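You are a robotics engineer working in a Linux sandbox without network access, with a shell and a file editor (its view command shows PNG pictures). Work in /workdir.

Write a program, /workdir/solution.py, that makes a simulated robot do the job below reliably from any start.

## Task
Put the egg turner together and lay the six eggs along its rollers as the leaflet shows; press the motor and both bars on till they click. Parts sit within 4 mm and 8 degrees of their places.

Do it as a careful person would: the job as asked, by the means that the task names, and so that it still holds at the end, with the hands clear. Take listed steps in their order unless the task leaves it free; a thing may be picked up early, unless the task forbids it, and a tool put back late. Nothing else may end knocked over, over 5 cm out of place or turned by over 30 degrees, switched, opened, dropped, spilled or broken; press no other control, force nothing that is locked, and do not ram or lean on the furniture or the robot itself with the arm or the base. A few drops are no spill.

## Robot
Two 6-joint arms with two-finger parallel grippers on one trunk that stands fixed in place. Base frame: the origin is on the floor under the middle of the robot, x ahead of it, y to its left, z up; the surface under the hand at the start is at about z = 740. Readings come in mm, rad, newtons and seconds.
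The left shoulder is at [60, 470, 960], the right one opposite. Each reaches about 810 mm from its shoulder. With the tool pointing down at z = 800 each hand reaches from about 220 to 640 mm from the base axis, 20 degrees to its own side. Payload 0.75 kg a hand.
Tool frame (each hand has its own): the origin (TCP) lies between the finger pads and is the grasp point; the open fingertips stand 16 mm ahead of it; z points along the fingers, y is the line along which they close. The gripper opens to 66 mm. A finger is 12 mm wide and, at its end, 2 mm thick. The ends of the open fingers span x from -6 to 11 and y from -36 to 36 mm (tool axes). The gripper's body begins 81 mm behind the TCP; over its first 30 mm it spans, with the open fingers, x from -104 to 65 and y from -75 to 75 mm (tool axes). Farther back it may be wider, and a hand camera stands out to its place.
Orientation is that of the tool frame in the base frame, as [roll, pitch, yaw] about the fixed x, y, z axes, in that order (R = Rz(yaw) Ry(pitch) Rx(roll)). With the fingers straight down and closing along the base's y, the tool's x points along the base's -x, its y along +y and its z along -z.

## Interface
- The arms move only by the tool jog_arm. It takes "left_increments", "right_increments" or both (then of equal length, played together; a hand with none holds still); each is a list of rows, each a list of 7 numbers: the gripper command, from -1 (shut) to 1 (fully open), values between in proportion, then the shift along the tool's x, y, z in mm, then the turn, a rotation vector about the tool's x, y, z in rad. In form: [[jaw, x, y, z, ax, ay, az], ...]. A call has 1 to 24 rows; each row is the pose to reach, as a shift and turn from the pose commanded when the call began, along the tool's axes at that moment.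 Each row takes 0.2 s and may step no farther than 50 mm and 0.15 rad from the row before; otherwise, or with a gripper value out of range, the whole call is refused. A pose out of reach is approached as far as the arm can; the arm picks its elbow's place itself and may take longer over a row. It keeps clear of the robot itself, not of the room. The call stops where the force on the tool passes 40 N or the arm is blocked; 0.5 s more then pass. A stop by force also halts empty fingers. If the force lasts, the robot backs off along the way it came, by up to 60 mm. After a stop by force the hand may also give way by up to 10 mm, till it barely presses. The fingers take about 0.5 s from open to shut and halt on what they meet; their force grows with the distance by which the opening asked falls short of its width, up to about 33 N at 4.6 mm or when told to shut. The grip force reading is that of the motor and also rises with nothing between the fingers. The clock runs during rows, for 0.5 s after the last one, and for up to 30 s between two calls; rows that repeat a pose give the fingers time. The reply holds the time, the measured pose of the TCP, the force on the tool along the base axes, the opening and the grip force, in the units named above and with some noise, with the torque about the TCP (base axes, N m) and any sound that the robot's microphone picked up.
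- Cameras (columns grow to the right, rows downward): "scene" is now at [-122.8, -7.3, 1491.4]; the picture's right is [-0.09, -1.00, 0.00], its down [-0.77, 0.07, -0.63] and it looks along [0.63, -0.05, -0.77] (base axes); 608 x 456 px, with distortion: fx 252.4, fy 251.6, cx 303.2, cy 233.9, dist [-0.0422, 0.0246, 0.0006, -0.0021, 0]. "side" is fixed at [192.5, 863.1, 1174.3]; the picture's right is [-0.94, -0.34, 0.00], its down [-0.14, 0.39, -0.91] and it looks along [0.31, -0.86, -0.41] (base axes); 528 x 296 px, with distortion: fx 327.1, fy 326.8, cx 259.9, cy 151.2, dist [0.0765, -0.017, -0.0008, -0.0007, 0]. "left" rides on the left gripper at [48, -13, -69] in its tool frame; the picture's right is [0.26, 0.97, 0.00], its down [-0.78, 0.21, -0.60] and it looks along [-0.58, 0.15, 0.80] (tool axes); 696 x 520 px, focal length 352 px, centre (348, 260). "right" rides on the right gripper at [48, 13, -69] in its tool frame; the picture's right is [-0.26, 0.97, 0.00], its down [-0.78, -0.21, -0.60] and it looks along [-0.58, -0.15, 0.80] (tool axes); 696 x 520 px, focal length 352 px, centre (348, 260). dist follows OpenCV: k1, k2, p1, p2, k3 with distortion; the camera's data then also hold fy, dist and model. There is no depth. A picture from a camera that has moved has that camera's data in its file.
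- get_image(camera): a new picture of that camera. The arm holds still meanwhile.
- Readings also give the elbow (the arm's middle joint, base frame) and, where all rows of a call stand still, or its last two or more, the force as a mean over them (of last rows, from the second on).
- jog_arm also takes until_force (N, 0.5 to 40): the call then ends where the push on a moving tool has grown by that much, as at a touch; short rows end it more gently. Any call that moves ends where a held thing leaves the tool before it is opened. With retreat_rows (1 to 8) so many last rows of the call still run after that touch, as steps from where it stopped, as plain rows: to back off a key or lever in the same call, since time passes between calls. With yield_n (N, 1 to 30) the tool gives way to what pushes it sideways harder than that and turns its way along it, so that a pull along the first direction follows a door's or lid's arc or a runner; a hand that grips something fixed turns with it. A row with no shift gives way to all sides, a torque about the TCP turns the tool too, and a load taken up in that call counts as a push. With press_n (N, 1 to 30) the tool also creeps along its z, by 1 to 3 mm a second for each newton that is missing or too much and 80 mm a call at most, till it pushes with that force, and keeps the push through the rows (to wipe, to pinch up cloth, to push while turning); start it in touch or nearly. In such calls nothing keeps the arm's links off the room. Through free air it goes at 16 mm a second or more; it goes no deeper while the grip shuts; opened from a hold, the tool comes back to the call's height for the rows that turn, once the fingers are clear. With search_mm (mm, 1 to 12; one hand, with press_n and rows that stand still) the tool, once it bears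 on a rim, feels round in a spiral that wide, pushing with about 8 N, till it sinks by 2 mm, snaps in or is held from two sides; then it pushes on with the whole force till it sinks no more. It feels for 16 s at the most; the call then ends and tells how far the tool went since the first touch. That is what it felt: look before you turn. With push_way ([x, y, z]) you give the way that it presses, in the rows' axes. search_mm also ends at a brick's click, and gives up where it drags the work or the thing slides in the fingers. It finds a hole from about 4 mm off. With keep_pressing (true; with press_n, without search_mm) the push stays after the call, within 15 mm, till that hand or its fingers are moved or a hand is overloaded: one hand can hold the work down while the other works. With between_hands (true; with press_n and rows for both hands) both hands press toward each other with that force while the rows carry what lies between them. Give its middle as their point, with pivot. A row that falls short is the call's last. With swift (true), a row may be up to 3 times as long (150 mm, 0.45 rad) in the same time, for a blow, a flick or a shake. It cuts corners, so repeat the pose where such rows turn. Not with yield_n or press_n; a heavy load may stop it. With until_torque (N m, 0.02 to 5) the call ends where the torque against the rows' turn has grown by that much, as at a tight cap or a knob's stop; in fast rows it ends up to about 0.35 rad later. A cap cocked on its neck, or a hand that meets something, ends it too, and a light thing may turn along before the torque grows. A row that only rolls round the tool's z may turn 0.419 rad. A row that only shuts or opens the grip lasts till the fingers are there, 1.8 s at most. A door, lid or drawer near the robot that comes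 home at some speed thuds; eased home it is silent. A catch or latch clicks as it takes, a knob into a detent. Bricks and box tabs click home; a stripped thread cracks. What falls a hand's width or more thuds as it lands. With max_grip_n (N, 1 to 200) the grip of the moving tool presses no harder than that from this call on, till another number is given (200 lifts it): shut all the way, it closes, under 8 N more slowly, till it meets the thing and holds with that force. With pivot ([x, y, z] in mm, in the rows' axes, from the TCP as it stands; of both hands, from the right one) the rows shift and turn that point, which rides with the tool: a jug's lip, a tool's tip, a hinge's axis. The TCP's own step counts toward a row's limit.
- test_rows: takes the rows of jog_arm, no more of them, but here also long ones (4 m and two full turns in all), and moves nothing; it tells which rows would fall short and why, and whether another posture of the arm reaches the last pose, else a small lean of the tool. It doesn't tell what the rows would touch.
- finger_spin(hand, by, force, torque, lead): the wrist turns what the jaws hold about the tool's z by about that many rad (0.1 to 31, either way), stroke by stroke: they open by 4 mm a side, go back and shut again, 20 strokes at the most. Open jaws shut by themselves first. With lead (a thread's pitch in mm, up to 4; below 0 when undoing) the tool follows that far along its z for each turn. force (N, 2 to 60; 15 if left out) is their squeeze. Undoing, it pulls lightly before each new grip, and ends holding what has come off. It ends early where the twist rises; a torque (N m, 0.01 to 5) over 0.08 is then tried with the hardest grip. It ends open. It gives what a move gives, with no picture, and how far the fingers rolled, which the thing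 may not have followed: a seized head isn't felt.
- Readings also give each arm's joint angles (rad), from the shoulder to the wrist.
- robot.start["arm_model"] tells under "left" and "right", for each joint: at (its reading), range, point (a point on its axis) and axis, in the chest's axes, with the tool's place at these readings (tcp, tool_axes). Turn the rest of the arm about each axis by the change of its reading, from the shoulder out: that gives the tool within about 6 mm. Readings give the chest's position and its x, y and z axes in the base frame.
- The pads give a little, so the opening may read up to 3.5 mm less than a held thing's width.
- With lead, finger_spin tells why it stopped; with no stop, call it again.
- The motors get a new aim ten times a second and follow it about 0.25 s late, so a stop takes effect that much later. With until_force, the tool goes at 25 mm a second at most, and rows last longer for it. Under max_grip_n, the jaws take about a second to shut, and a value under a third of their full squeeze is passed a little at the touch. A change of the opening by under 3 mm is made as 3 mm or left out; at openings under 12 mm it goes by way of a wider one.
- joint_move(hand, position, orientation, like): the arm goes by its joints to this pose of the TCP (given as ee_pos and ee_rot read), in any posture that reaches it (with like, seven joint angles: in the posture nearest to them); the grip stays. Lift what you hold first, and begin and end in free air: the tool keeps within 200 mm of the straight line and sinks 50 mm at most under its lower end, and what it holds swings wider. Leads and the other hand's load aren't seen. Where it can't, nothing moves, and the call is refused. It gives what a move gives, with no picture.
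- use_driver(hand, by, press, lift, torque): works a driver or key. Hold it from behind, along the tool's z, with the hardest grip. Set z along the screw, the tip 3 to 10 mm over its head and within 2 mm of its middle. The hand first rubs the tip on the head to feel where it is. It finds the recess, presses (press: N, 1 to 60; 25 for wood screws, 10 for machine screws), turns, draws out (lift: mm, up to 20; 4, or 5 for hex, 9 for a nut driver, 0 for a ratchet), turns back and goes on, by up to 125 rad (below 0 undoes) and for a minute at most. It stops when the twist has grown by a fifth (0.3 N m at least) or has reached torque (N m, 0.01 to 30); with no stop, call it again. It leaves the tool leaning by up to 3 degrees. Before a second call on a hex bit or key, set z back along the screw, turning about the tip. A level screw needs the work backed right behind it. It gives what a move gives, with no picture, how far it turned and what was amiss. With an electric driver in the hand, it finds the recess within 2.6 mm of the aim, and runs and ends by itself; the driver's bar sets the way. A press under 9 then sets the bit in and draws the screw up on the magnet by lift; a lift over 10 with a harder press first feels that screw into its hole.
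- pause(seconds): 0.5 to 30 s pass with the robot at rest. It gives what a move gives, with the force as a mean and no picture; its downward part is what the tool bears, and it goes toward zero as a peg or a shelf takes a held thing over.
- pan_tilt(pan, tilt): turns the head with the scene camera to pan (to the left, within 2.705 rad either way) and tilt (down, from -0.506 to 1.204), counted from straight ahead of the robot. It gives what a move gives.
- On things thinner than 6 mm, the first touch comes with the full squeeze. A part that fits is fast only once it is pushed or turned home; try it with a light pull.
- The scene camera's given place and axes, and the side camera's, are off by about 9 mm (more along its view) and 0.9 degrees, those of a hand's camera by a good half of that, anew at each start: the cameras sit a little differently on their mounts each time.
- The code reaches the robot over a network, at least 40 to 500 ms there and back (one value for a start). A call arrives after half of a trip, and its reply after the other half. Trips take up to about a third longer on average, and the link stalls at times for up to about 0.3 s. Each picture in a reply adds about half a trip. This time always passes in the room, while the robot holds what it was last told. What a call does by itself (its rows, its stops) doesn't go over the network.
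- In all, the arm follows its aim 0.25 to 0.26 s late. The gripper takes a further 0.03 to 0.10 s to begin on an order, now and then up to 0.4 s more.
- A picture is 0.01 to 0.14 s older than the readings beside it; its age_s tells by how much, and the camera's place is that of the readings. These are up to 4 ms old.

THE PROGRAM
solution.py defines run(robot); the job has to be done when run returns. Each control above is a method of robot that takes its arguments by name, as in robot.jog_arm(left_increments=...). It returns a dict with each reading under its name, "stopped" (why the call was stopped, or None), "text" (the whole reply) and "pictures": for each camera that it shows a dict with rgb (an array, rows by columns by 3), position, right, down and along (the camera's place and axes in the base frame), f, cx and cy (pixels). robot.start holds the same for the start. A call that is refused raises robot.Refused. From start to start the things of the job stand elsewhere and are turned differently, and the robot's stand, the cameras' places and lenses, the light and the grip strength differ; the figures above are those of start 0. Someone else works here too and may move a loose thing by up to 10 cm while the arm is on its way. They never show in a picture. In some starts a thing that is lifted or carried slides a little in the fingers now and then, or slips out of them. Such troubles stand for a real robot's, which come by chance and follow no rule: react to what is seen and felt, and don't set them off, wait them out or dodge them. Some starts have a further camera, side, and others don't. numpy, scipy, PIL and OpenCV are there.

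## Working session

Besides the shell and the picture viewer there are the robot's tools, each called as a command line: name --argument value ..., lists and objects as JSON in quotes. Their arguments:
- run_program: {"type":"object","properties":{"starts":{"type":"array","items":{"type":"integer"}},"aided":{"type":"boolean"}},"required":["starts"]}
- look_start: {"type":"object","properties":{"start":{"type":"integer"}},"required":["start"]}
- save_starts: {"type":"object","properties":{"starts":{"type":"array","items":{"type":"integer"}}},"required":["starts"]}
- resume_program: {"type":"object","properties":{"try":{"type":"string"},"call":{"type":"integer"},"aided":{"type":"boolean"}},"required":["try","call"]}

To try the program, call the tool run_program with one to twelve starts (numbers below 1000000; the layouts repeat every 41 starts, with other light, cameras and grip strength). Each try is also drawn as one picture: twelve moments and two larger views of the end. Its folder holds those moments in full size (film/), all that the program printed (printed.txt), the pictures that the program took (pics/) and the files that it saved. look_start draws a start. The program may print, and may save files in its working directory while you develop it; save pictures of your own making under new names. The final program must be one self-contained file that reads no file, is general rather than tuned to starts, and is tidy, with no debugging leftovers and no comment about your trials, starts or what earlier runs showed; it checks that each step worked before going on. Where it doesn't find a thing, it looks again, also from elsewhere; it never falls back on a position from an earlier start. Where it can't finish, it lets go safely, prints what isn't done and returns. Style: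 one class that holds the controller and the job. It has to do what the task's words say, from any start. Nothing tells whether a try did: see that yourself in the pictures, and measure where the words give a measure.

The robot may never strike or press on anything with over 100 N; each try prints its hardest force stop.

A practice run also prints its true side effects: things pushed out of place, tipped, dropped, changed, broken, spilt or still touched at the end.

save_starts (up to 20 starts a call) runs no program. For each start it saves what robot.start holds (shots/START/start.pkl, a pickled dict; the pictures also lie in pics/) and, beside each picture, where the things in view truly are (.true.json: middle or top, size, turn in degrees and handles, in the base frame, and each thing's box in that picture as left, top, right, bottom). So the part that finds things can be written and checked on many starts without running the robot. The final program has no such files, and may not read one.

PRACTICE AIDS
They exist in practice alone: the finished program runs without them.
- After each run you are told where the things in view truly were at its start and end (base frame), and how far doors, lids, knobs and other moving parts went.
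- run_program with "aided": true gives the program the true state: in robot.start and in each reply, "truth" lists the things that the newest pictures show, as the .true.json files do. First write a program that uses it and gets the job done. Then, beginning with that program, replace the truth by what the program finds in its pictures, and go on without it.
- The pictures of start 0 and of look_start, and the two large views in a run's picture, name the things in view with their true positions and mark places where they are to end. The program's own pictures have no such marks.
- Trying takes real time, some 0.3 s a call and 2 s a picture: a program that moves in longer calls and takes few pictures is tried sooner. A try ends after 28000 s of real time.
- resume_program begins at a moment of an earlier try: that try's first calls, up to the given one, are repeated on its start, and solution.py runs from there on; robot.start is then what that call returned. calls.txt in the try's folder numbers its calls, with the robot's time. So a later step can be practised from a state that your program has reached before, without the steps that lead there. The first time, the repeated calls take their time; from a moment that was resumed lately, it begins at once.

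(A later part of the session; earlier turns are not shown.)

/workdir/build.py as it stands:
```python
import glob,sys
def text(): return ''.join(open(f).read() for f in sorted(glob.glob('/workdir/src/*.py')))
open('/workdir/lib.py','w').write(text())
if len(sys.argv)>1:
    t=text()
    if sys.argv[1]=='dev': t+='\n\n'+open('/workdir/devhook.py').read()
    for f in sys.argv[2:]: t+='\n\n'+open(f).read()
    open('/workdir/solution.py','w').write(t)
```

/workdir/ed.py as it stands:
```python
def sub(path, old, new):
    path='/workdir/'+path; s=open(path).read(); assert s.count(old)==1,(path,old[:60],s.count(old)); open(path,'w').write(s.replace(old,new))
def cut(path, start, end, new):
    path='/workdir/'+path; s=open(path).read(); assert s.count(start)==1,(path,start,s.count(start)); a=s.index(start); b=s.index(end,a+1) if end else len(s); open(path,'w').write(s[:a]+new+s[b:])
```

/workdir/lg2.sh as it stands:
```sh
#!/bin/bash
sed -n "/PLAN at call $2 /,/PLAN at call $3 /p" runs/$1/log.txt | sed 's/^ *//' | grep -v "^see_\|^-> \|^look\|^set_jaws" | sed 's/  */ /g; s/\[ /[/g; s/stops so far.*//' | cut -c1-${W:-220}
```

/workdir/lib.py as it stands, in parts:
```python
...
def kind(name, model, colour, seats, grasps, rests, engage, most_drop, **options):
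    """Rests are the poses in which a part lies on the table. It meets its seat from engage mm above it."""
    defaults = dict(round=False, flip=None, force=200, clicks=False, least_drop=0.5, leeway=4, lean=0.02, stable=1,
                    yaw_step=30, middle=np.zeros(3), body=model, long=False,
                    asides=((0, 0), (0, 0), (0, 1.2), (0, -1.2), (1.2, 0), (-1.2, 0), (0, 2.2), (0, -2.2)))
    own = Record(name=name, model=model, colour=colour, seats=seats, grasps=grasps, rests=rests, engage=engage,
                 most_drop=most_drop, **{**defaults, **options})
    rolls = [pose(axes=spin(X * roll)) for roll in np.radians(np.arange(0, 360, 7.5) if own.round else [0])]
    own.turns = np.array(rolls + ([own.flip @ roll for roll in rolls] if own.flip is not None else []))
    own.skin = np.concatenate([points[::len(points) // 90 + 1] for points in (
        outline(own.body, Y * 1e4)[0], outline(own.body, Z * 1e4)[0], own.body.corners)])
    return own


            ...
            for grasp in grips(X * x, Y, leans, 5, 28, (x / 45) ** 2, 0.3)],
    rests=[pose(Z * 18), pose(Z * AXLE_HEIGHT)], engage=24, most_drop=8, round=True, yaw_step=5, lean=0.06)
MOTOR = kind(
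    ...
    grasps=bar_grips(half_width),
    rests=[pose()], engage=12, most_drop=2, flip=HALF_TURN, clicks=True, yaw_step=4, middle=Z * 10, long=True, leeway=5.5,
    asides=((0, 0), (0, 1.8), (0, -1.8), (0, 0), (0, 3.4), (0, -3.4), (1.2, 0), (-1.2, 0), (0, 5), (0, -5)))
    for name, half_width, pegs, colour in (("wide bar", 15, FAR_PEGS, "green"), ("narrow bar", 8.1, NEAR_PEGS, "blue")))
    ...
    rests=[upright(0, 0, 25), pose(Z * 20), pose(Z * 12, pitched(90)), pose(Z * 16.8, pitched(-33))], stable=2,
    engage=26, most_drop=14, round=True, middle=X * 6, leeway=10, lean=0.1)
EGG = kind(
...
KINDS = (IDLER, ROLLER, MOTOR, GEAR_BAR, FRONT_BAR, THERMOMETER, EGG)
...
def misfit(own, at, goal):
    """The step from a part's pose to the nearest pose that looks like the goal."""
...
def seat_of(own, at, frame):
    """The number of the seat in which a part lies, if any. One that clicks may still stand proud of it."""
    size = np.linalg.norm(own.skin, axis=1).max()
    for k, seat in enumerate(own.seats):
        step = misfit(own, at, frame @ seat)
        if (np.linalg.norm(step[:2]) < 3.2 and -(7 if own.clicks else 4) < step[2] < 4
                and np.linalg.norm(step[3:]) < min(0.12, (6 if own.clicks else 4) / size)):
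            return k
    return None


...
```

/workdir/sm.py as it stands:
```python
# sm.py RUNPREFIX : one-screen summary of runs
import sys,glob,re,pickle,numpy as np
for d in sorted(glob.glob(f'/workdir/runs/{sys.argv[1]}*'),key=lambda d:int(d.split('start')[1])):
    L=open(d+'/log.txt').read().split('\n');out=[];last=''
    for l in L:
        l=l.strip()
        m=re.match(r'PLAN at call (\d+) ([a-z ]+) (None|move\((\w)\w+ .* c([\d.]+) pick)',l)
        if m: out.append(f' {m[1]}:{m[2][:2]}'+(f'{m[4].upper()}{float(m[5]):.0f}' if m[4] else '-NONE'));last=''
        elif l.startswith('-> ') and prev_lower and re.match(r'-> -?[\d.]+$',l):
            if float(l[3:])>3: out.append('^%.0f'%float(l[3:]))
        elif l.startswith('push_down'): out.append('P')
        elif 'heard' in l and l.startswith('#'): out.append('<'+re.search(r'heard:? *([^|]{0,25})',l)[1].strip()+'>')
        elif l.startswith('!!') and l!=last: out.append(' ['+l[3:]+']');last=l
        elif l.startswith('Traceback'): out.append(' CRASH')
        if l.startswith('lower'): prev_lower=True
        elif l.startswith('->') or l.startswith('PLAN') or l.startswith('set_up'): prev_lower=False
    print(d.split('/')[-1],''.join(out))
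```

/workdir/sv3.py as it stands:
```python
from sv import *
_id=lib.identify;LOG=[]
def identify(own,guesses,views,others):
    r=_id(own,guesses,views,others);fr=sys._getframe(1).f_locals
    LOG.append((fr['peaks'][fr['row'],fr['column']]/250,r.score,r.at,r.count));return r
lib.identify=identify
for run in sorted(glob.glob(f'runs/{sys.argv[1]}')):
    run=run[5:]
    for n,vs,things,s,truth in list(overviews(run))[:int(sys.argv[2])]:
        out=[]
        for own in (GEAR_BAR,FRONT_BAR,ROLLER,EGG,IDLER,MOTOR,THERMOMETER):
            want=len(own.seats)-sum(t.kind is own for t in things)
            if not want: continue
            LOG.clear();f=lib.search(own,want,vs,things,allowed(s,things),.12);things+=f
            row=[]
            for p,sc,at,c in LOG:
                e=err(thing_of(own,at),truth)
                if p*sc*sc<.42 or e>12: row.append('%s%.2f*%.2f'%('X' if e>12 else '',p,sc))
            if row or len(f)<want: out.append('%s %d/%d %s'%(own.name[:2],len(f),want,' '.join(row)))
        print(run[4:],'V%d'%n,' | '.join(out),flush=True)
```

View /workdir/v/a.png

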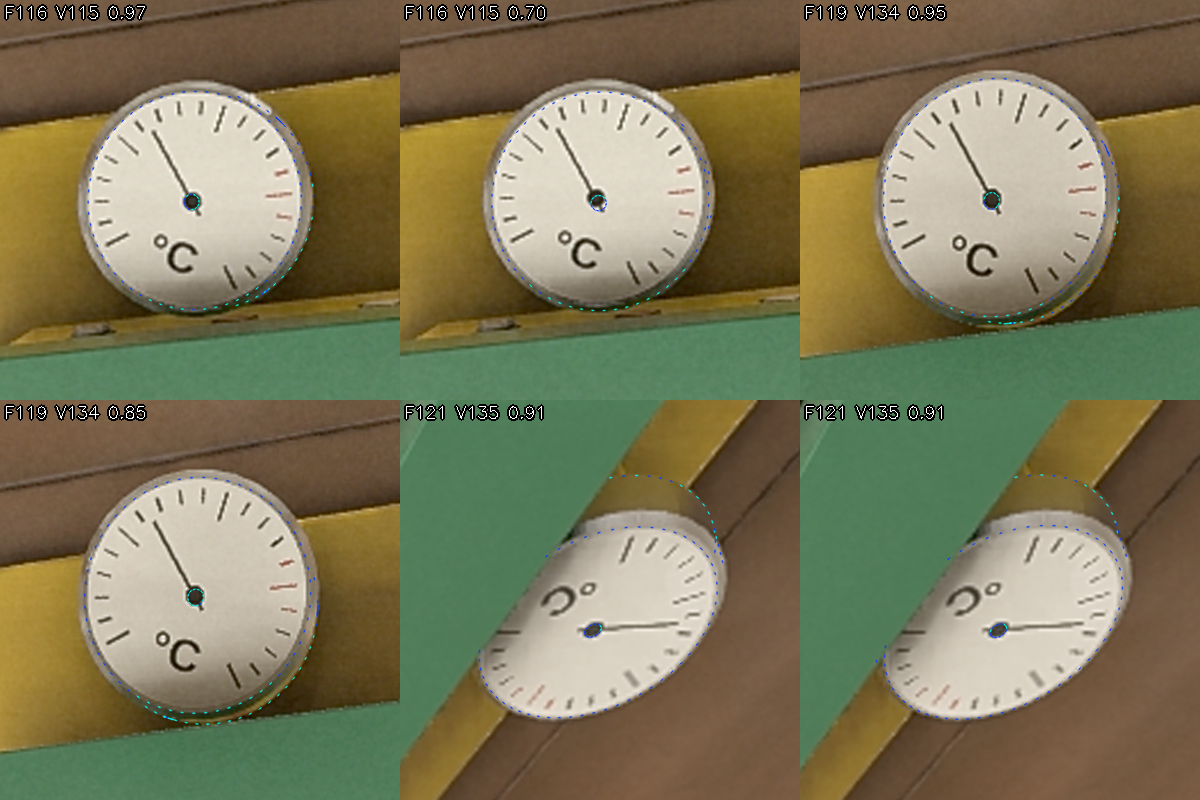

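```bash
cd /workdir && python - <<'EOF'
from ed import *
cut('src/f_kinds.py','''    size = np.linalg.norm(own.skin, axis=1).max()
    for k, seat''','    return None','''    for k, seat in enumerate(own.seats):
        step = misfit(own, at, frame @ seat)
        if np.linalg.norm(step[:2]) < 3.2 and -(7 if own.clicks else 4) < step[2] < 4 and np.linalg.norm(step[3:]) < own.askew:
            return k
''')
sub('src/f_kinds.py','lean=0.02, stable=1,','lean=0.02, askew=0.12, stable=1,')
sub('src/f_kinds.py','yaw_step=5, lean=0.06)','yaw_step=5, lean=0.06, askew=0.044)')
sub('src/f_kinds.py','long=True, leeway=5.5,\n    asides','long=True, leeway=5.5,\n    askew=0.048, asides')
sub('src/f_kinds.py','leeway=10, lean=0.1)','leeway=10, lean=0.1, askew=0.3)')
EOF
python -c "
from lib import *
for k in KINDS: print(k.name,min(0.12,(6 if k.clicks else 4)/np.linalg.norm(k.skin,axis=1).max()))"; python build.py; ./lg2.sh 035_start29 429 496 | grep -v "^miss" | cut -c1-170 | tail -n +12
```

```text
idler gear 0.12
roller 0.0442540401940027
motor 0.11416627937811748
wide bar 0.04482732709870623
narrow bar 0.052436234933598225
thermometer 0.12
egg 0.12
travel right <[312.9 -29. 783.8] t19> (t=943)
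#434 jog_arm r 13 F [4.6 9.5 -0.4] w 65.8 0.0 
#435 jog_arm r 13 F [3.3 5.3 -3.4] w 65.8 0.0 
glide right <[312.9 -29. 780.5] t19> (t=950)
#436 jog_arm r 3 F [1.7 2.4 -2. ] w 65.8 0.1 
refit F86 wide bar V97 s1.00 n210 [-0.7 0.1 1.8] [-0. 0.3 0.1]
SEEN True wide bar[307.9 19.5 740.1] x [1.0, 0.09, 0.0] seat None TRUE [307, 18, 747] yaw -85 tilt 0
#438 jog_arm r 1 F [3.4 4.2 -1.7] w 41.9 0.1 
line_up right <[312.2 -29. 771.7] t19> [[3.5 0. 16. ]] 1.00 (t=953)
glide right <[312.2 -29. 776.2] t19> 
#439 jog_arm r 5 F [-3.1 -5.6 1.6] w 41.9 0.1 
glide right <[312.2 -29. 774.7] t19> 
#440 jog_arm r 3 F [-2.4 -4.2 1.4] w 41.9 0.1 
lower right <[312.2 -29. 760.3] t19> (t=956)
glide right <[312.2 -29. 760.3] t19> 
#441 jog_arm r 6 F [-3. -2.5 2.4] w 41.9 0.0 
#442 jog_arm r 1 F [-2.7 -3.6 3.2] w 28.9 31.1 
refit F87 wide bar V98 s0.98 n171 [-0.1 -0.5 1.1] [-0.2 0.1 -0.1]
glide right <[312.9 -29.1 786.2] t19> (t=959)
#444 jog_arm r 9 F [2.1 3.6 -3.5] w 28.9 31.4 
place right <[525.6 2. 784.3] t179> 0 (t=962)
glide right <[313. -30.5 865. ] t19> (t=962)
#445 jog_arm r 11 F [0.1 -0.1 -4.1] w 28.9 31.0 
travel right <[526.6 -47.2 865. ] t20> (t=964)
#446 jog_arm r 13 F [-6.7 -7.3 -0.1] w 28.9 30.8 
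#447 jog_arm r 12 F [-11.4 -7.2 -1.1] w 28.9 30.6 
glide right <[526.6 -47.2 848.8] t20> (t=971)
#448 jog_arm r 6 F [-4.6 -4. 0.5] w 28.9 31.2 
refit F88 wide bar V99 s0.97 n172 [-0.3 -0.9 -0.3] [0. 0. 0.1]
travel right <[526.7 -47.1 823.9] t20> (t=973)
#450 jog_arm r 5 F [2.7 2. 1.4] w 28.9 31.1 
refit F89 wide bar V100 s0.97 n172 [-0.1 -0.9 -0.2] [-0.1 0.1 0. ]
line_up right <[526.6 -47.1 815.3] t20> arr 0.70 (t=975)
glide right <[526.6 -47.1 819.8] t20> 
#452 jog_arm r 4 F [3.8 3.5 1.2] w 28.9 31.8 
glide right <[526.6 -47.1 818.3] t20> 
#453 jog_arm r 2 F [-3.8 -1.6 0.6] w 28.9 30.9 
glide right <[526.6 -47.1 816.8] t20> 
#454 jog_arm r 3 F [3.3 1.5 1. ] w 28.9 30.9 
glide right <[526.6 -47.1 815.3] t20> 
#455 jog_arm r 3 F [-8.1 -6.1 0.4] w 28.9 31.1 
glide right <[526.6 -47.1 825.3] t20> 
#456 jog_arm r 7 F [4.2 3.3 -3.8] w 28.9 30.9 
glide right <[526.6 -47.1 819.8] t20> 
#457 jog_arm r 5 F [12.7 8.6 -2.2] w 28.9 31.2 
glide right <[526.6 -47.1 818.3] t20> 
#458 jog_arm r 3 F [9. 6.4 -0.7] w 28.9 30.9 
lower right <[526.6 -47.1 802.8] t20> (t=985)
glide right <[526.6 -47.1 802.8] t20> 
#459 jog_arm r 8 F [-2. -1.4 4.3] w 28.9 30.8 
#460 jog_arm r 1 F [-4.5 -3.6 2.2] w 40.8 0.2 
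glide right <[527.4 -48.2 861. ] t20> (t=988)
#461 jog_arm r 13 F [-1. -1. -3.1] w 40.8 0.1 
#462 jog_arm r 1 F [-1.1 -1.1 -3.3] w 65.8 0.0 
refit F90 wide bar V101 s0.97 n226 [1.2 0.6 4.1] [0.6 0. -0.4]
SEEN True wide bar[527.3 2.1 788.4] x [1.0, -0.0, -0.0] seat 0 TRUE [526, 0, 797] yaw -91 tilt 3
press wide bar[527.3 2.1 788.4] (t=993)
push_down wide bar[527.3 2.1 788.4] [0. 0. 14.6] (t=993)
#464 jog_arm l 1 F [0.5 -0.2 0.1] w 65.5 0.0 
travel right <[300. -500. 990.] t0> 
#465 jog_arm r 19 F [9.1 4. 0.3] w 65.8 0.2 
#466 jog_arm r 19 F [6.6 0.9 0.3] w 65.8 0.0 
#467 jog_arm r 18 F [6.2 -0.5 1.1] w 65.8 0.0 
travel left <[517.9 6.3 865. ] t26> 
#468 jog_arm l 20 F [-4.2 1. -0.9] w 65.5 0.0 
#469 jog_arm l 19 F [-5.7 4.3 -0.6] w 65.5 0.0 
#470 jog_arm l 19 F [-5.5 6.7 0.8] w 65.5 0.1 
glide left <[517.9 6.3 850.7] t26> 
#471 jog_arm l 6 F [-3.1 3.2 0.6] w 65.5 0.1 
#473 jog_arm l 1 F [-2.1 1.9 0.8] w 0.0 21.4 
line_up left <[517.7 6.2 819.7] t26> [[3.5 0. 16. ]] 1.50 
glide left <[517.7 6.2 824.2] t26> 
#474 jog_arm l 7 F [0.2 0.3 2.4] w 0.0 21.6 
lower left <[517.7 6.2 815.7] t26> 
glide left <[517.7 6.2 815.7] t26> 
#475 jog_arm l 5 F [0.1 -0.9 7.1] w 0.0 21.6 
glide left <[517.7 6.2 811.1] t26> 
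#476 jog_arm l 5 F [-3. 1.8 11.1] w 0.0 21.8 
#477 jog_arm l 2 F [-0.3 -2.4 17.3] w 0.0 21.3 
#478 jog_arm l 2 F [-1.2 1.1 18.7] w 0.0 21.3 
#479 jog_arm l 2 F [-3.3 3.3 17.6] w 0.0 21.8 
#480 jog_arm l 2 F [2.1 -2.4 23. ] w 0.0 21.5 
#481 jog_arm l 2 F [5.9 -6.4 31.8] w 0.0 21.5 
#482 jog_arm l 2 F [3.5 -3.4 31.7] w 0.0 20.8 
#483 jog_arm l 2 F [9.6 -10.3 35.2] w 0.0 21.9 
#484 jog_arm l 2 F [6.9 -6.8 36.6] w 0.0 21.1 
#485 jog_arm l 2 F [-2.4 2.7 0.3] w 0.0 0.1 stopped in row 2 (left hand): the force on the tool passed its limit at 45 N (the readings are from after the 
glide left <[517.9 4. 871.3] t28> 
#486 jog_arm l 12 F [0.1 -0.2 -3.3] w 0.0 0.0 
inspect (t=1042)
#487 jog_arm l 1 F [4.9 -5.5 -1.2] w 65.8 0.1 
take_command left 
#488 joint_move l 0 F [-2.1 1.2 -1.7] w 65.8 0.0 
travel left <[468.2 78.7 947. ] t18> 
#489 jog_arm l 23 F [5.1 -4.5 0.2] w 65.8 0.1 
refit F91 frame V103 s0.84 n212 [0.2 0. 0. ] [0. -0. 0.]
#491 jog_arm r 1 F [-0.1 -0.1 -0.2] w 65.8 0.1 
travel left <[300. 500. 990.] t0> 
#492 jog_arm l 20 F [5.2 -1.9 0.6] w 65.8 0.1 
#493 jog_arm l 20 F [4.6 -0.5 1.5] w 65.8 0.0 
travel right <[467.7 -67.6 945.1] t18> 
#494 jog_arm r 21 F [-5.5 -1. -1.5] w 65.8 0.1 
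#495 jog_arm r 21 F [-7.4 -6.8 -1. ] w 65.8 0.1 
refit F92 frame V104 s0.85 n191 [-0.1 -0.5 0. ] [0. -0. 0.]
refit F93 wide bar V103 s0.95 n305 [2.1 2.5 0.8] [0.6 1.6 -1.7]
SEEN True wide bar[529.1 1.9 789.2] x [1.0, -0.03, -0.03] seat None TRUE [527, -1, 797] yaw -91 tilt 3
refit F94 wide bar V104 s0.97 n308 [2. 4.3 1.2] [0.7 2.1 -1.3]
SEEN True wide bar[531.2 1.9 784.3] x [1.0, -0.03, -0.0] seat None TRUE [527, -1, 797] yaw -91 tilt 3
!! the wide bar is not in its place
!! STEP Trouble the wide bar is not in its place 
PLAN at call 496 wide bar move(right wide bar[531.2 1.9 784.3] [525.8 2.1 784.3] g33 c3.4 pick1.4 o42 place1.4 l0.5) seat0 0.1s
```

```bash
cd /workdir && python sm.py 035 | grep "start29\|start13\|start11" | cut -c1-900; grep -n "overview\|BACKED\|SLID\|EARLY" runs/035_start29/log.txt runs/035_start11/log.txt runs/035_start15/log.txt | cut -c1-200 | head -30; python sv3.py '035_start29' 1
```

```text
035_start11  73:idL10 102:idL8 129:idL18^21 164:idL6 200:roL2 229:roL1 258:roL1 286:roL0 325:moR2P^3<snap> 380:wiL3P^4<snap> 444:naL0P<snap> 496:thR11 526:thL2^15^13 580:egR9 614:egR3 645:egR3 678:egR1 712:egR1 742:egR10
035_start13  70:idL3 104:idL7 133:idR1 165:idL11 [the left hand met something on its way] [STEP Trouble the left hand met something on its way] 178:idL13 208:idR1 254:roR3 279:roR9 301:roL4 331:roL2 360:roL1 398:moR0P<snap> 454:wiR1^9^9P<snap> 532:naL1P<snap> 594:thR3 622:th-NONE [STEP Lost no thermometer is seen that can be reached] 676:thR44 695:egR1 724:egR0 752:egR0 783:egR1 816:egR2 844:egR3
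035_start29  145:idL4 177:idL2 207:idL1 250:roL2 281:roL1 310:roL1 339:roL0 376:moR1P<snap> 429:wiR3^5P^4 [the wide bar is not in its place] [STEP Trouble the wide bar is not in its place] 496:wiR3P^4<snap> 551:naL0P<snap> 602:thL4 642:egR9 677:egL2 708:egR9 743:egL2 775:egR3 807:egR1 843:egR1 872:egR3 902:egR1
runs/035_start29/log.txt:69:  overview (t=92)
runs/035_start29/log.txt:148:    overview -50 320 
runs/035_start29/log.txt:240:PLAN at call 110 EARLY move(right egg[635.7 -15.2 759.6] [ 464.2 -478.3  759.8] g55 c23.5 pick11.0 o65 place0.6 l1.0) seatNone 2.1s
runs/035_start11/log.txt:69:  overview (t=94)
runs/035_start11/log.txt:405:  BACKED <[705.3 274.6 793.2] t32> <[697.3 274.6 805.2] t32>
runs/035_start11/log.txt:452:  BACKED <[704.2 275.  796.7] t31> <[684.2 275.  826.7] t31>
runs/035_start11/log.txt:456:  BACKED <[685.  274.4 827.8] t31> <[681.  274.4 833.8] t31>
runs/035_start15/log.txt:69:  overview (t=106)
runs/035_start15/log.txt:408:  BACKED <[681.3 227.4 791.3] t34> <[657.3 227.4 827.3] t34>
runs/035_start15/log.txt:444:  BACKED <[679.1 227.1 798.5] t35> <[663.1 227.1 822.5] t35>
start29 V12 id 3/3 0.73*0.75 0.51*0.73 X0.14*0.61
```

```bash
cd /workdir && python build.py dev
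```

```text
(no output)
```

run_program --starts '[8,12,16,17,18,20,22,23]' --aided true

```text
start 8: the program ran to its end; ended at 2096 s after 872 calls; force stops 0; side effects: none; picture: runs/036_start8/film.png
truly, at the start (base frame, mm): egg roller middle [443.0, 247.0, 768.0], turned -90.0 degrees; egg roller middle [443.0, 198.0, 768.0], turned -90.0 degrees; egg roller middle [482.0, 375.0, 758.0], turned 45.0 degrees; egg roller middle [443.0, 102.0, 768.0], turned -90.0 degrees; idler gear middle [631.0, 55.0, 753.0], turned -16.0 degrees; idler gear middle [633.0, 117.0, 753.0], turned -6.0 degrees; idler gear middle [651.0, 182.0, 753.0], turned -52.0 degrees; dial thermometer middle [466.0, -468.0, 766.0], turned 167.0 degrees; pullet egg middle [640.0, -159.0, 760.0], turned 168.0 degrees; pullet egg middle [601.0, -526.0, 760.0], turned -104.0 degrees; pullet egg middle [628.0, -300.0, 760.0], turned 158.0 degrees; pullet egg middle [695.0, -460.0, 760.0], turned -77.0 degrees; pullet egg middle [337.0, -319.0, 760.0], turned 65.0 degrees; pullet egg middle [513.0, -309.0, 768.0], turned 179.0 degrees; turner motor middle [321.0, -490.0, 761.0], turned 43.0 degrees; wide gear bar middle [290.0, -75.0, 747.0], turned -96.0 degrees
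truly, at the end (base frame, mm): egg roller middle [449.0, -2.0, 768.0], turned -90.0 degrees; egg roller middle [449.0, -59.0, 768.0], turned -90.0 degrees; egg roller middle [448.0, -114.0, 768.0], turned -90.0 degrees; egg roller middle [447.0, -171.0, 768.0], turned -90.0 degrees; idler gear middle [523.0, -30.0, 768.0], turned -90.0 degrees; idler gear middle [525.0, -86.0, 768.0], turned -90.0 degrees; idler gear middle [524.0, -143.0, 768.0], turned 90.0 degrees; dial thermometer middle [561.0, -26.0, 769.0], turned -73.0 degrees; pullet egg middle [406.0, -143.0, 786.0], turned -90.0 degrees; pullet egg middle [408.0, -30.0, 786.0], turned -90.0 degrees; pullet egg middle [475.0, -142.0, 786.0], turned -90.0 degrees; pullet egg middle [408.0, -86.0, 787.0], turned -90.0 degrees; pullet egg middle [474.0, -30.0, 786.0], turned -90.0 degrees; pullet egg middle [474.0, -86.0, 787.0], turned -90.0 degrees; turner motor middle [547.0, -198.0, 769.0], turned -90.0 degrees; wide gear bar middle [524.0, -100.0, 792.0], turned 90.0 degrees
Trouble: the motor is not where it was
Done.
calls 872 views 171 t 2095.9 cpu 177 MB 374

start 12: the program ran to its end; ended at 1655 s after 736 calls; force stops 0; side effects: none; picture: runs/036_start12/film.png
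truly, at the start (base frame, mm): egg roller middle [568.0, 436.0, 758.0], turned 84.0 degrees; egg roller middle [443.0, 298.0, 768.0], turned -90.0 degrees; egg roller middle [443.0, 251.0, 768.0], turned -90.0 degrees; egg roller middle [443.0, 202.0, 768.0], turned -90.0 degrees; idler gear middle [429.0, 398.0, 753.0], turned 160.0 degrees; idler gear middle [611.0, 170.0, 753.0], turned -11.0 degrees; idler gear middle [333.0, 372.0, 753.0], turned 108.0 degrees; dial thermometer middle [460.0, -243.0, 766.0], turned 114.0 degrees; pullet egg middle [611.0, -196.0, 760.0], turned 163.0 degrees; pullet egg middle [595.0, -306.0, 759.0], turned -83.0 degrees; pullet egg middle [354.0, -435.0, 760.0], turned -34.0 degrees; pullet egg middle [635.0, -95.0, 760.0], turned -64.0 degrees; pullet egg middle [542.0, -444.0, 760.0], turned -41.0 degrees; pullet egg middle [617.0, -347.0, 759.0], turned -11.0 degrees; turner motor middle [315.0, -183.0, 761.0], turned -85.0 degrees; wide gear bar middle [298.0, 10.0, 747.0], turned -100.0 degrees
truly, at the end (base frame, mm): egg roller middle [447.0, 42.0, 768.0], turned -90.0 degrees; egg roller middle [449.0, 98.0, 768.0], turned -90.0 degrees; egg roller middle [449.0, -14.0, 768.0], turned -90.0 degrees; egg roller middle [449.0, -71.0, 768.0], turned -90.0 degrees; idler gear middle [524.0, -42.0, 768.0], turned 90.0 degrees; idler gear middle [525.0, 14.0, 768.0], turned 90.0 degrees; idler gear middle [525.0, 70.0, 768.0], turned -90.0 degrees; dial thermometer middle [561.0, 74.0, 769.0], turned -97.0 degrees; pullet egg middle [473.0, -42.0, 786.0], turned -90.0 degrees; pullet egg middle [408.0, 14.0, 787.0], turned 90.0 degrees; pullet egg middle [408.0, 70.0, 786.0], turned -90.0 degrees; pullet egg middle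 [408.0, -42.0, 786.0], turned -90.0 degrees; pullet egg middle [473.0, 70.0, 786.0], turned -90.0 degrees; pullet egg middle [473.0, 14.0, 787.0], turned 90.0 degrees; turner motor middle [547.0, -98.0, 769.0], turned -90.0 degrees; wide gear bar middle [524.0, 0.0, 792.0], turned -90.0 degrees
Done.
calls 736 views 144 t 1654.7 cpu 128 MB 360

start 16: the program ran to its end; ended at 2010 s after 880 calls; force stops 0; side effects: none; picture: runs/036_start16/film.png
truly, at the start (base frame, mm): egg roller middle [459.0, 320.0, 762.0], turned -157.0 degrees; egg roller middle [443.0, 198.0, 768.0], turned -90.0 degrees; egg roller middle [443.0, 151.0, 768.0], turned -90.0 degrees; egg roller middle [443.0, 102.0, 768.0], turned -90.0 degrees; idler gear middle [562.0, 307.0, 753.0], turned 149.0 degrees; idler gear middle [653.0, 224.0, 753.0], turned 108.0 degrees; idler gear middle [323.0, 237.0, 752.0], turned -39.0 degrees; dial thermometer middle [303.0, -401.0, 758.0], turned -39.0 degrees; pullet egg middle [468.0, -304.0, 768.0], turned -90.0 degrees; pullet egg middle [545.0, -559.0, 760.0], turned 15.0 degrees; pullet egg middle [664.0, -381.0, 760.0], turned 179.0 degrees; pullet egg middle [630.0, -256.0, 759.0], turned -141.0 degrees; pullet egg middle [457.0, -552.0, 760.0], turned -137.0 degrees; pullet egg middle [314.0, -480.0, 760.0], turned 64.0 degrees; turner motor middle [362.0, -292.0, 761.0], turned -179.0 degrees; wide gear bar middle [299.0, -92.0, 747.0], turned -92.0 degrees
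truly, at the end (base frame, mm): egg roller middle [450.0, -1.0, 768.0], turned -90.0 degrees; egg roller middle [450.0, -57.0, 768.0], turned -90.0 degrees; egg roller middle [450.0, -170.0, 768.0], turned -90.0 degrees; egg roller middle [449.0, -114.0, 768.0], turned -90.0 degrees; idler gear middle [525.0, -142.0, 768.0], turned 90.0 degrees; idler gear middle [525.0, -86.0, 768.0], turned 90.0 degrees; idler gear middle [526.0, -29.0, 768.0], turned -90.0 degrees; dial thermometer middle [562.0, -26.0, 769.0], turned 125.0 degrees; pullet egg middle [474.0, -142.0, 787.0], turned -90.0 degrees; pullet egg middle [474.0, -86.0, 786.0], turned -90.0 degrees; pullet egg middle [408.0, -86.0, 786.0], turned -90.0 degrees; pullet egg middle [408.0, -142.0, 786.0], turned 89.0 degrees; pullet egg middle [410.0, -29.0, 787.0], turned -90.0 degrees; pullet egg middle [473.0, -29.0, 786.0], turned -90.0 degrees; turner motor middle [547.0, -198.0, 769.0], turned -90.0 degrees; wide gear bar middle [525.0, -100.0, 792.0], turned 90.0 degrees
Done.
calls 880 views 169 t 2009.5 cpu 173 MB 382

start 17: the program ran to its end; ended at 1783 s after 771 calls; force stops 0; side effects: none; picture: runs/036_start17/film.png
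truly, at the start (base frame, mm): egg roller middle [532.0, 455.0, 758.0], turned 140.0 degrees; egg roller middle [443.0, 298.0, 768.0], turned -90.0 degrees; egg roller middle [443.0, 251.0, 768.0], turned -90.0 degrees; egg roller middle [443.0, 202.0, 768.0], turned -90.0 degrees; idler gear middle [634.0, 167.0, 753.0], turned 11.0 degrees; idler gear middle [626.0, 299.0, 753.0], turned -29.0 degrees; idler gear middle [641.0, -94.0, 753.0], turned 122.0 degrees; dial thermometer middle [384.0, -275.0, 758.0], turned 121.0 degrees; pullet egg middle [365.0, -197.0, 760.0], turned -80.0 degrees; pullet egg middle [498.0, -335.0, 767.0], turned 173.0 degrees; pullet egg middle [652.0, -225.0, 760.0], turned -179.0 degrees; pullet egg middle [529.0, -448.0, 760.0], turned 3.0 degrees; pullet egg middle [685.0, -404.0, 760.0], turned -114.0 degrees; pullet egg middle [457.0, -445.0, 760.0], turned -8.0 degrees; turner motor middle [364.0, -424.0, 761.0], turned -136.0 degrees; wide gear bar middle [274.0, -37.0, 747.0], turned -91.0 degrees
truly, at the end (base frame, mm): egg roller middle [449.0, -14.0, 768.0], turned -90.0 degrees; egg roller middle [449.0, 42.0, 768.0], turned -90.0 degrees; egg roller middle [449.0, 98.0, 768.0], turned -90.0 degrees; egg roller middle [451.0, -70.0, 768.0], turned -90.0 degrees; idler gear middle [525.0, -42.0, 768.0], turned 90.0 degrees; idler gear middle [525.0, 14.0, 768.0], turned 90.0 degrees; idler gear middle [524.0, 70.0, 768.0], turned 90.0 degrees; dial thermometer middle [561.0, 75.0, 769.0], turned 167.0 degrees; pullet egg middle [408.0, 14.0, 787.0], turned -90.0 degrees; pullet egg middle [474.0, 70.0, 786.0], turned -94.0 degrees; pullet egg middle [409.0, -42.0, 786.0], turned -89.0 degrees; pullet egg middle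 [474.0, 14.0, 787.0], turned -90.0 degrees; pullet egg middle [475.0, -42.0, 786.0], turned -90.0 degrees; pullet egg middle [407.0, 70.0, 786.0], turned -90.0 degrees; turner motor middle [548.0, -98.0, 769.0], turned -90.0 degrees; wide gear bar middle [525.0, 0.0, 792.0], turned -90.0 degrees
Done.
calls 771 views 150 t 1783.2 cpu 140 MB 373

start 18: the program ran to its end; ended at 2430 s after 988 calls; force stops 0; side effects: none; picture: runs/036_start18/film.png
truly, at the start (base frame, mm): egg roller middle [443.0, 247.0, 768.0], turned -90.0 degrees; egg roller middle [443.0, 198.0, 768.0], turned -90.0 degrees; egg roller middle [629.0, 324.0, 758.0], turned -177.0 degrees; egg roller middle [443.0, 102.0, 768.0], turned -90.0 degrees; idler gear middle [531.0, 328.0, 753.0], turned -131.0 degrees; idler gear middle [331.0, 125.0, 752.0], turned -39.0 degrees; idler gear middle [304.0, 218.0, 753.0], turned 107.0 degrees; dial thermometer middle [559.0, -393.0, 766.0], turned -172.0 degrees; pullet egg middle [632.0, -241.0, 760.0], turned -94.0 degrees; pullet egg middle [336.0, -281.0, 760.0], turned 87.0 degrees; pullet egg middle [420.0, -535.0, 760.0], turned 71.0 degrees; pullet egg middle [638.0, -395.0, 760.0], turned -179.0 degrees; pullet egg middle [567.0, -548.0, 760.0], turned 13.0 degrees; pullet egg middle [418.0, -274.0, 762.0], turned -93.0 degrees; turner motor middle [319.0, -505.0, 761.0], turned -8.0 degrees; wide gear bar middle [298.0, -88.0, 747.0], turned -84.0 degrees
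truly, at the end (base frame, mm): egg roller middle [449.0, -58.0, 768.0], turned -90.0 degrees; egg roller middle [448.0, -114.0, 768.0], turned -90.0 degrees; egg roller middle [449.0, -2.0, 768.0], turned -90.0 degrees; egg roller middle [449.0, -170.0, 768.0], turned -90.0 degrees; idler gear middle [524.0, -30.0, 768.0], turned -89.0 degrees; idler gear middle [525.0, -86.0, 768.0], turned 90.0 degrees; idler gear middle [524.0, -142.0, 768.0], turned 90.0 degrees; dial thermometer middle [561.0, -26.0, 769.0], turned -113.0 degrees; pullet egg middle [407.0, -142.0, 786.0], turned -90.0 degrees; pullet egg middle [473.0, -86.0, 786.0], turned -89.0 degrees; pullet egg middle [472.0, -30.0, 786.0], turned -90.0 degrees; pullet egg middle [407.0, -86.0, 786.0], turned -90.0 degrees; pullet egg middle [471.0, -142.0, 786.0], turned -90.0 degrees; pullet egg middle [407.0, -29.0, 786.0], turned -90.0 degrees; turner motor middle [547.0, -198.0, 769.0], turned -91.0 degrees; wide gear bar middle [524.0, -100.0, 792.0], turned -90.0 degrees
Trouble: the roller slipped out of the fingers
Trouble: the roller slipped out of the fingers
Trouble: the roller slipped out of the fingers
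Done.
calls 988 views 218 t 2429.5 cpu 218 MB 386

start 20: the program ran to its end; ended at 757 s after 314 calls; force stops 0; side effects: none; picture: runs/036_start20/film.png
truly, at the start (base frame, mm): egg roller middle [413.0, 452.0, 758.0], turned -91.0 degrees; egg roller middle [443.0, 298.0, 768.0], turned -90.0 degrees; egg roller middle [443.0, 251.0, 768.0], turned -90.0 degrees; egg roller middle [443.0, 202.0, 768.0], turned -90.0 degrees; idler gear middle [641.0, 114.0, 753.0], turned 40.0 degrees; idler gear middle [641.0, 350.0, 753.0], turned -88.0 degrees; idler gear middle [633.0, 268.0, 753.0], turned 77.0 degrees; dial thermometer middle [501.0, -304.0, 766.0], turned -106.0 degrees; pullet egg middle [312.0, -405.0, 760.0], turned -146.0 degrees; pullet egg middle [672.0, -285.0, 760.0], turned 89.0 degrees; pullet egg middle [403.0, -263.0, 760.0], turned 12.0 degrees; pullet egg middle [438.0, -150.0, 759.0], turned -54.0 degrees; pullet egg middle [640.0, -101.0, 760.0], turned 11.0 degrees; pullet egg middle [602.0, -440.0, 760.0], turned 33.0 degrees; turner motor middle [355.0, -182.0, 761.0], turned -89.0 degrees; wide gear bar middle [303.0, 15.0, 747.0], turned -98.0 degrees
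truly, at the end (base frame, mm): egg roller middle [413.0, 452.0, 758.0], turned -91.0 degrees; egg roller middle [443.0, 298.0, 768.0], turned -90.0 degrees; egg roller middle [443.0, 251.0, 768.0], turned -90.0 degrees; egg roller middle [443.0, 202.0, 768.0], turned -90.0 degrees; idler gear middle [641.0, 114.0, 753.0], turned 40.0 degrees; idler gear middle [528.0, 14.0, 781.0], turned -89.0 degrees; idler gear middle [633.0, 268.0, 753.0], turned 77.0 degrees; dial thermometer middle [501.0, -304.0, 766.0], turned -106.0 degrees; pullet egg middle [312.0, -405.0, 760.0], turned -146.0 degrees; pullet egg middle [672.0, -285.0, 760.0], turned 89.0 degrees; pullet egg middle [403.0, -263.0, 760.0], turned 12.0 degrees; pullet egg middle [438.0, -150.0, 759.0], turned -54.0 degrees; pullet egg middle [640.0, -101.0, 760.0], turned 11.0 degrees; pullet egg middle [602.0, -440.0, 760.0], turned 33.0 degrees; turner motor middle [355.0, -182.0, 761.0], turned -89.0 degrees; wide gear bar middle [303.0, 15.0, 747.0], turned -98.0 degrees
Trouble: the idler gear did not stay where it was put
Trouble: the left arm cannot reach that far
Trouble: the left arm cannot reach that far
Trouble: the left arm cannot reach that far
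Trouble: the left arm cannot reach that far
Trouble: the left arm cannot reach that far
Trouble: the left arm cannot reach that far
Not done: idler gear, roller, motor, wide bar, narrow bar, thermometer, egg
calls 314 views 96 t 757.4 cpu 125 MB 423

start 22: the program ran to its end; ended at 1804 s after 738 calls; force stops 0; side effects: none; picture: runs/036_start22/film.png
truly, at the start (base frame, mm): egg roller middle [402.0, 333.0, 758.0], turned 120.0 degrees; egg roller middle [393.0, 198.0, 768.0], turned -90.0 degrees; egg roller middle [393.0, 151.0, 768.0], turned -90.0 degrees; egg roller middle [393.0, 102.0, 768.0], turned -90.0 degrees; idler gear middle [592.0, 47.0, 753.0], turned 141.0 degrees; idler gear middle [581.0, -23.0, 753.0], turned -29.0 degrees; idler gear middle [588.0, 271.0, 753.0], turned 70.0 degrees; dial thermometer middle [307.0, -480.0, 758.0], turned -82.0 degrees; pullet egg middle [594.0, -275.0, 760.0], turned 2.0 degrees; pullet egg middle [389.0, -400.0, 768.0], turned 60.0 degrees; pullet egg middle [585.0, -376.0, 760.0], turned 134.0 degrees; pullet egg middle [549.0, -536.0, 760.0], turned -49.0 degrees; pullet egg middle [475.0, -303.0, 767.0], turned -87.0 degrees; pullet egg middle [429.0, -490.0, 760.0], turned -177.0 degrees; turner motor middle [575.0, -177.0, 761.0], turned 89.0 degrees; wide gear bar middle [239.0, -125.0, 747.0], turned -97.0 degrees
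truly, at the end (base frame, mm): egg roller middle [400.0, -114.0, 768.0], turned -90.0 degrees; egg roller middle [400.0, -2.0, 768.0], turned -90.0 degrees; egg roller middle [399.0, -59.0, 768.0], turned -90.0 degrees; egg roller middle [399.0, -171.0, 768.0], turned -90.0 degrees; idler gear middle [476.0, -31.0, 768.0], turned -90.0 degrees; idler gear middle [476.0, -142.0, 768.0], turned -90.0 degrees; idler gear middle [475.0, -87.0, 768.0], turned -90.0 degrees; dial thermometer middle [513.0, -27.0, 769.0], turned 104.0 degrees; pullet egg middle [359.0, -142.0, 786.0], turned -90.0 degrees; pullet egg middle [359.0, -30.0, 786.0], turned -90.0 degrees; pullet egg middle [359.0, -86.0, 787.0], turned -90.0 degrees; pullet egg middle [426.0, -143.0, 787.0], turned -90.0 degrees; pullet egg middle [426.0, -30.0, 786.0], turned -90.0 degrees; pullet egg middle [425.0, -87.0, 787.0], turned -91.0 degrees; turner motor middle [498.0, -199.0, 769.0], turned -90.0 degrees; wide gear bar middle [476.0, -101.0, 792.0], turned 90.0 degrees
Done.
calls 738 views 144 t 1803.7 cpu 127 MB 371

start 23: the program ran to its end; ended at 2568 s after 970 calls; force stops 0; side effects: none; picture: runs/036_start23/film.png
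truly, at the start (base frame, mm): egg roller middle [443.0, 247.0, 768.0], turned -90.0 degrees; egg roller middle [443.0, 198.0, 768.0], turned -90.0 degrees; egg roller middle [443.0, 151.0, 768.0], turned -90.0 degrees; egg roller middle [547.0, 370.0, 758.0], turned 122.0 degrees; idler gear middle [646.0, 191.0, 753.0], turned -129.0 degrees; idler gear middle [327.0, 104.0, 753.0], turned -98.0 degrees; idler gear middle [613.0, -72.0, 753.0], turned 93.0 degrees; dial thermometer middle [432.0, -305.0, 766.0], turned 16.0 degrees; pullet egg middle [595.0, -395.0, 760.0], turned 113.0 degrees; pullet egg middle [693.0, -394.0, 760.0], turned 39.0 degrees; pullet egg middle [350.0, -364.0, 760.0], turned -44.0 degrees; pullet egg middle [632.0, -157.0, 760.0], turned 109.0 degrees; pullet egg middle [670.0, -269.0, 759.0], turned 86.0 degrees; pullet egg middle [403.0, -537.0, 760.0], turned -54.0 degrees; turner motor middle [298.0, -283.0, 761.0], turned 82.0 degrees; wide gear bar middle [293.0, -106.0, 747.0], turned -87.0 degrees
truly, at the end (base frame, mm): 
Trouble: the idler gear did not stay where it was put
Trouble: the narrow bar is not where it was
Trouble: the thermometer did not stay where it was put
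Trouble: no thermometer is seen that can be reached
Trouble: no thermometer is seen that can be reached
Trouble: no thermometer is seen that can be reached
Trouble: no thermometer is seen that can be reached
Trouble: no thermometer is seen that can be reached
Trouble: no thermometer is seen that can be reached
Not done: thermometer, egg
calls 970 views 251 t 2567.2 cpu 198 MB 376
```

```bash
cd /workdir; ls; ls runs | tail -20; df -h . | tail -1; python sm.py 036 2>&1 | cut -c1-220 | tail -50
```

```text
__pycache__
a.txt
b.txt
ba1.py
ba3.pkl
bk.py
bk2.py
build.py
cal1.pkl
cal1.py
cal2.py
cal3.py
cf.py
cf2.py
ck.py
cs.py
devhook.py
devlib.py
dk.py
dt.py
dv.py
ed.py
eg.py
exp1.py
exp2.py
fing0.py
fing1.pkl
fing1.py
fing2.pkl
fing2.py
fing3.pkl
fing3.py
fm.py
fr1.pkl
fr1.py
fr2.pkl
fr2.py
fr2b.pkl
fr3.py
fr4.pkl
fr4.py
gb.py
geo.py
hb.py
hs.py
hs2.py
js1.py
js2.py
js3.py
js4.py
js5.py
kin.py
ld.py
lf.py
lg.sh
lg2.sh
lib.py
md.py
mo.py
mo2.py
mont.py
ms.py
mv.py
nb.py
old
or2.py
or3.py
ortho.py
ov.py
pics
plot.py
pm1.py
pm2.py
pm3.py
pr.py
pt.py
runs
rv.py
s1.pkl
s2.pkl
shots
show.py
sm.py
solution.py
src
st.py
start0
sv.py
sv2.py
sv3.py
t1.py
t2.py
t3.py
t4.py
t5.py
t6.py
t7.py
t8.py
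t9.py
tf.py
th.py
tm.py
tp.py
truth.py
v
why.py
x_probe.py
x_short.py
034_start15
034_start19
034_start2
034_start29
035_start1
035_start11
035_start13
035_start15
035_start29
035_start5
035_start6
035_start8
036_start12
036_start16
036_start17
036_start18
036_start20
036_start22
036_start23
036_start8
/dev/vda        252G  9.3G   72G  12% /
036_start8  70:idL4 104:idR28 134:idL5 170:idR30 199:idL6 242:roR3 271:roR9 302:roL4 331:roL2 358:roL1 396:moR0 [the motor is not where it was] [STEP Lost the motor is not where it was] 453:moR0^4P<snap> 510:wiR1P<snap> 
036_start12  74:idL4 101:idL2 130:idL2 169:roL2 198:roL1 226:roL0 253:roL0 288:moR1P<snap> 342:wiL3P^3<snap> 394:naL0P<snap> 447:thR11 477:thL1^7 522:egR9 553:egR4 592:egR3 624:egR1 653:egR3 689:egR3
036_start16  109:idL4 140:idR28 170:idL8^8^9^7^8^8 246:idR31^6 278:idL9 321:roR3 347:roR8 373:roL2 404:roL1 449:moR0P<snap> 503:wiR1P<snap> 552:naL1^4P<snap> 621:thR3 664:egR1 699:egR0 732:egR0 767:egR0 797:egR1 828:egR1
036_start17  73:idL5 104:idL4 132:idR11 162:idL3 201:roL2 236:roL1 270:roL1 298:roL0 332:moR2^4P^4<snap> 393:wiL3P^4<snap> 449:naL0P<snap> 501:thR11 529:thL1^17 577:egR9 606:egR3 639:egR2 671:egR1 701:egR1 727:egR2
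036_start18  112:idL4 143:idR12 176:idL7 209:idR0 251:roR3 [the roller slipped out of the fingers] [STEP Lost the roller slipped out of the fingers] 320:roR4 [the roller slipped out of the fingers] [STEP Lost the roller 
036_start20  72:idL9 80:idL4 [the idler gear did not stay where it was put] [STEP Lost the idler gear did not stay where it was put] 237:idL10 245:idL7 [the left arm cannot reach that far] [STEP Trouble the left arm cann
036_start22  71:idR5 106:idL4 142:idL3 179:roR2 206:roL3 235:roL1 259:roL1 294:moR1P<snap> 345:wiR7 373:wiR0^10P<snap> 433:naL4P<snap> 496:thR1 537:egR0 568:egR0 599:egR0 628:egR0 659:egR0 689:egR0
036_start23  70:idR2 98:idR5 125:idL10 [the idler gear did not stay where it was put] [STEP Lost the idler gear did not stay where it was put] 207:idL9 236:idR1 279:roR9 310:roL3 340:roL2 368:roL1 406:moR0P<snap> 461:wiR
```

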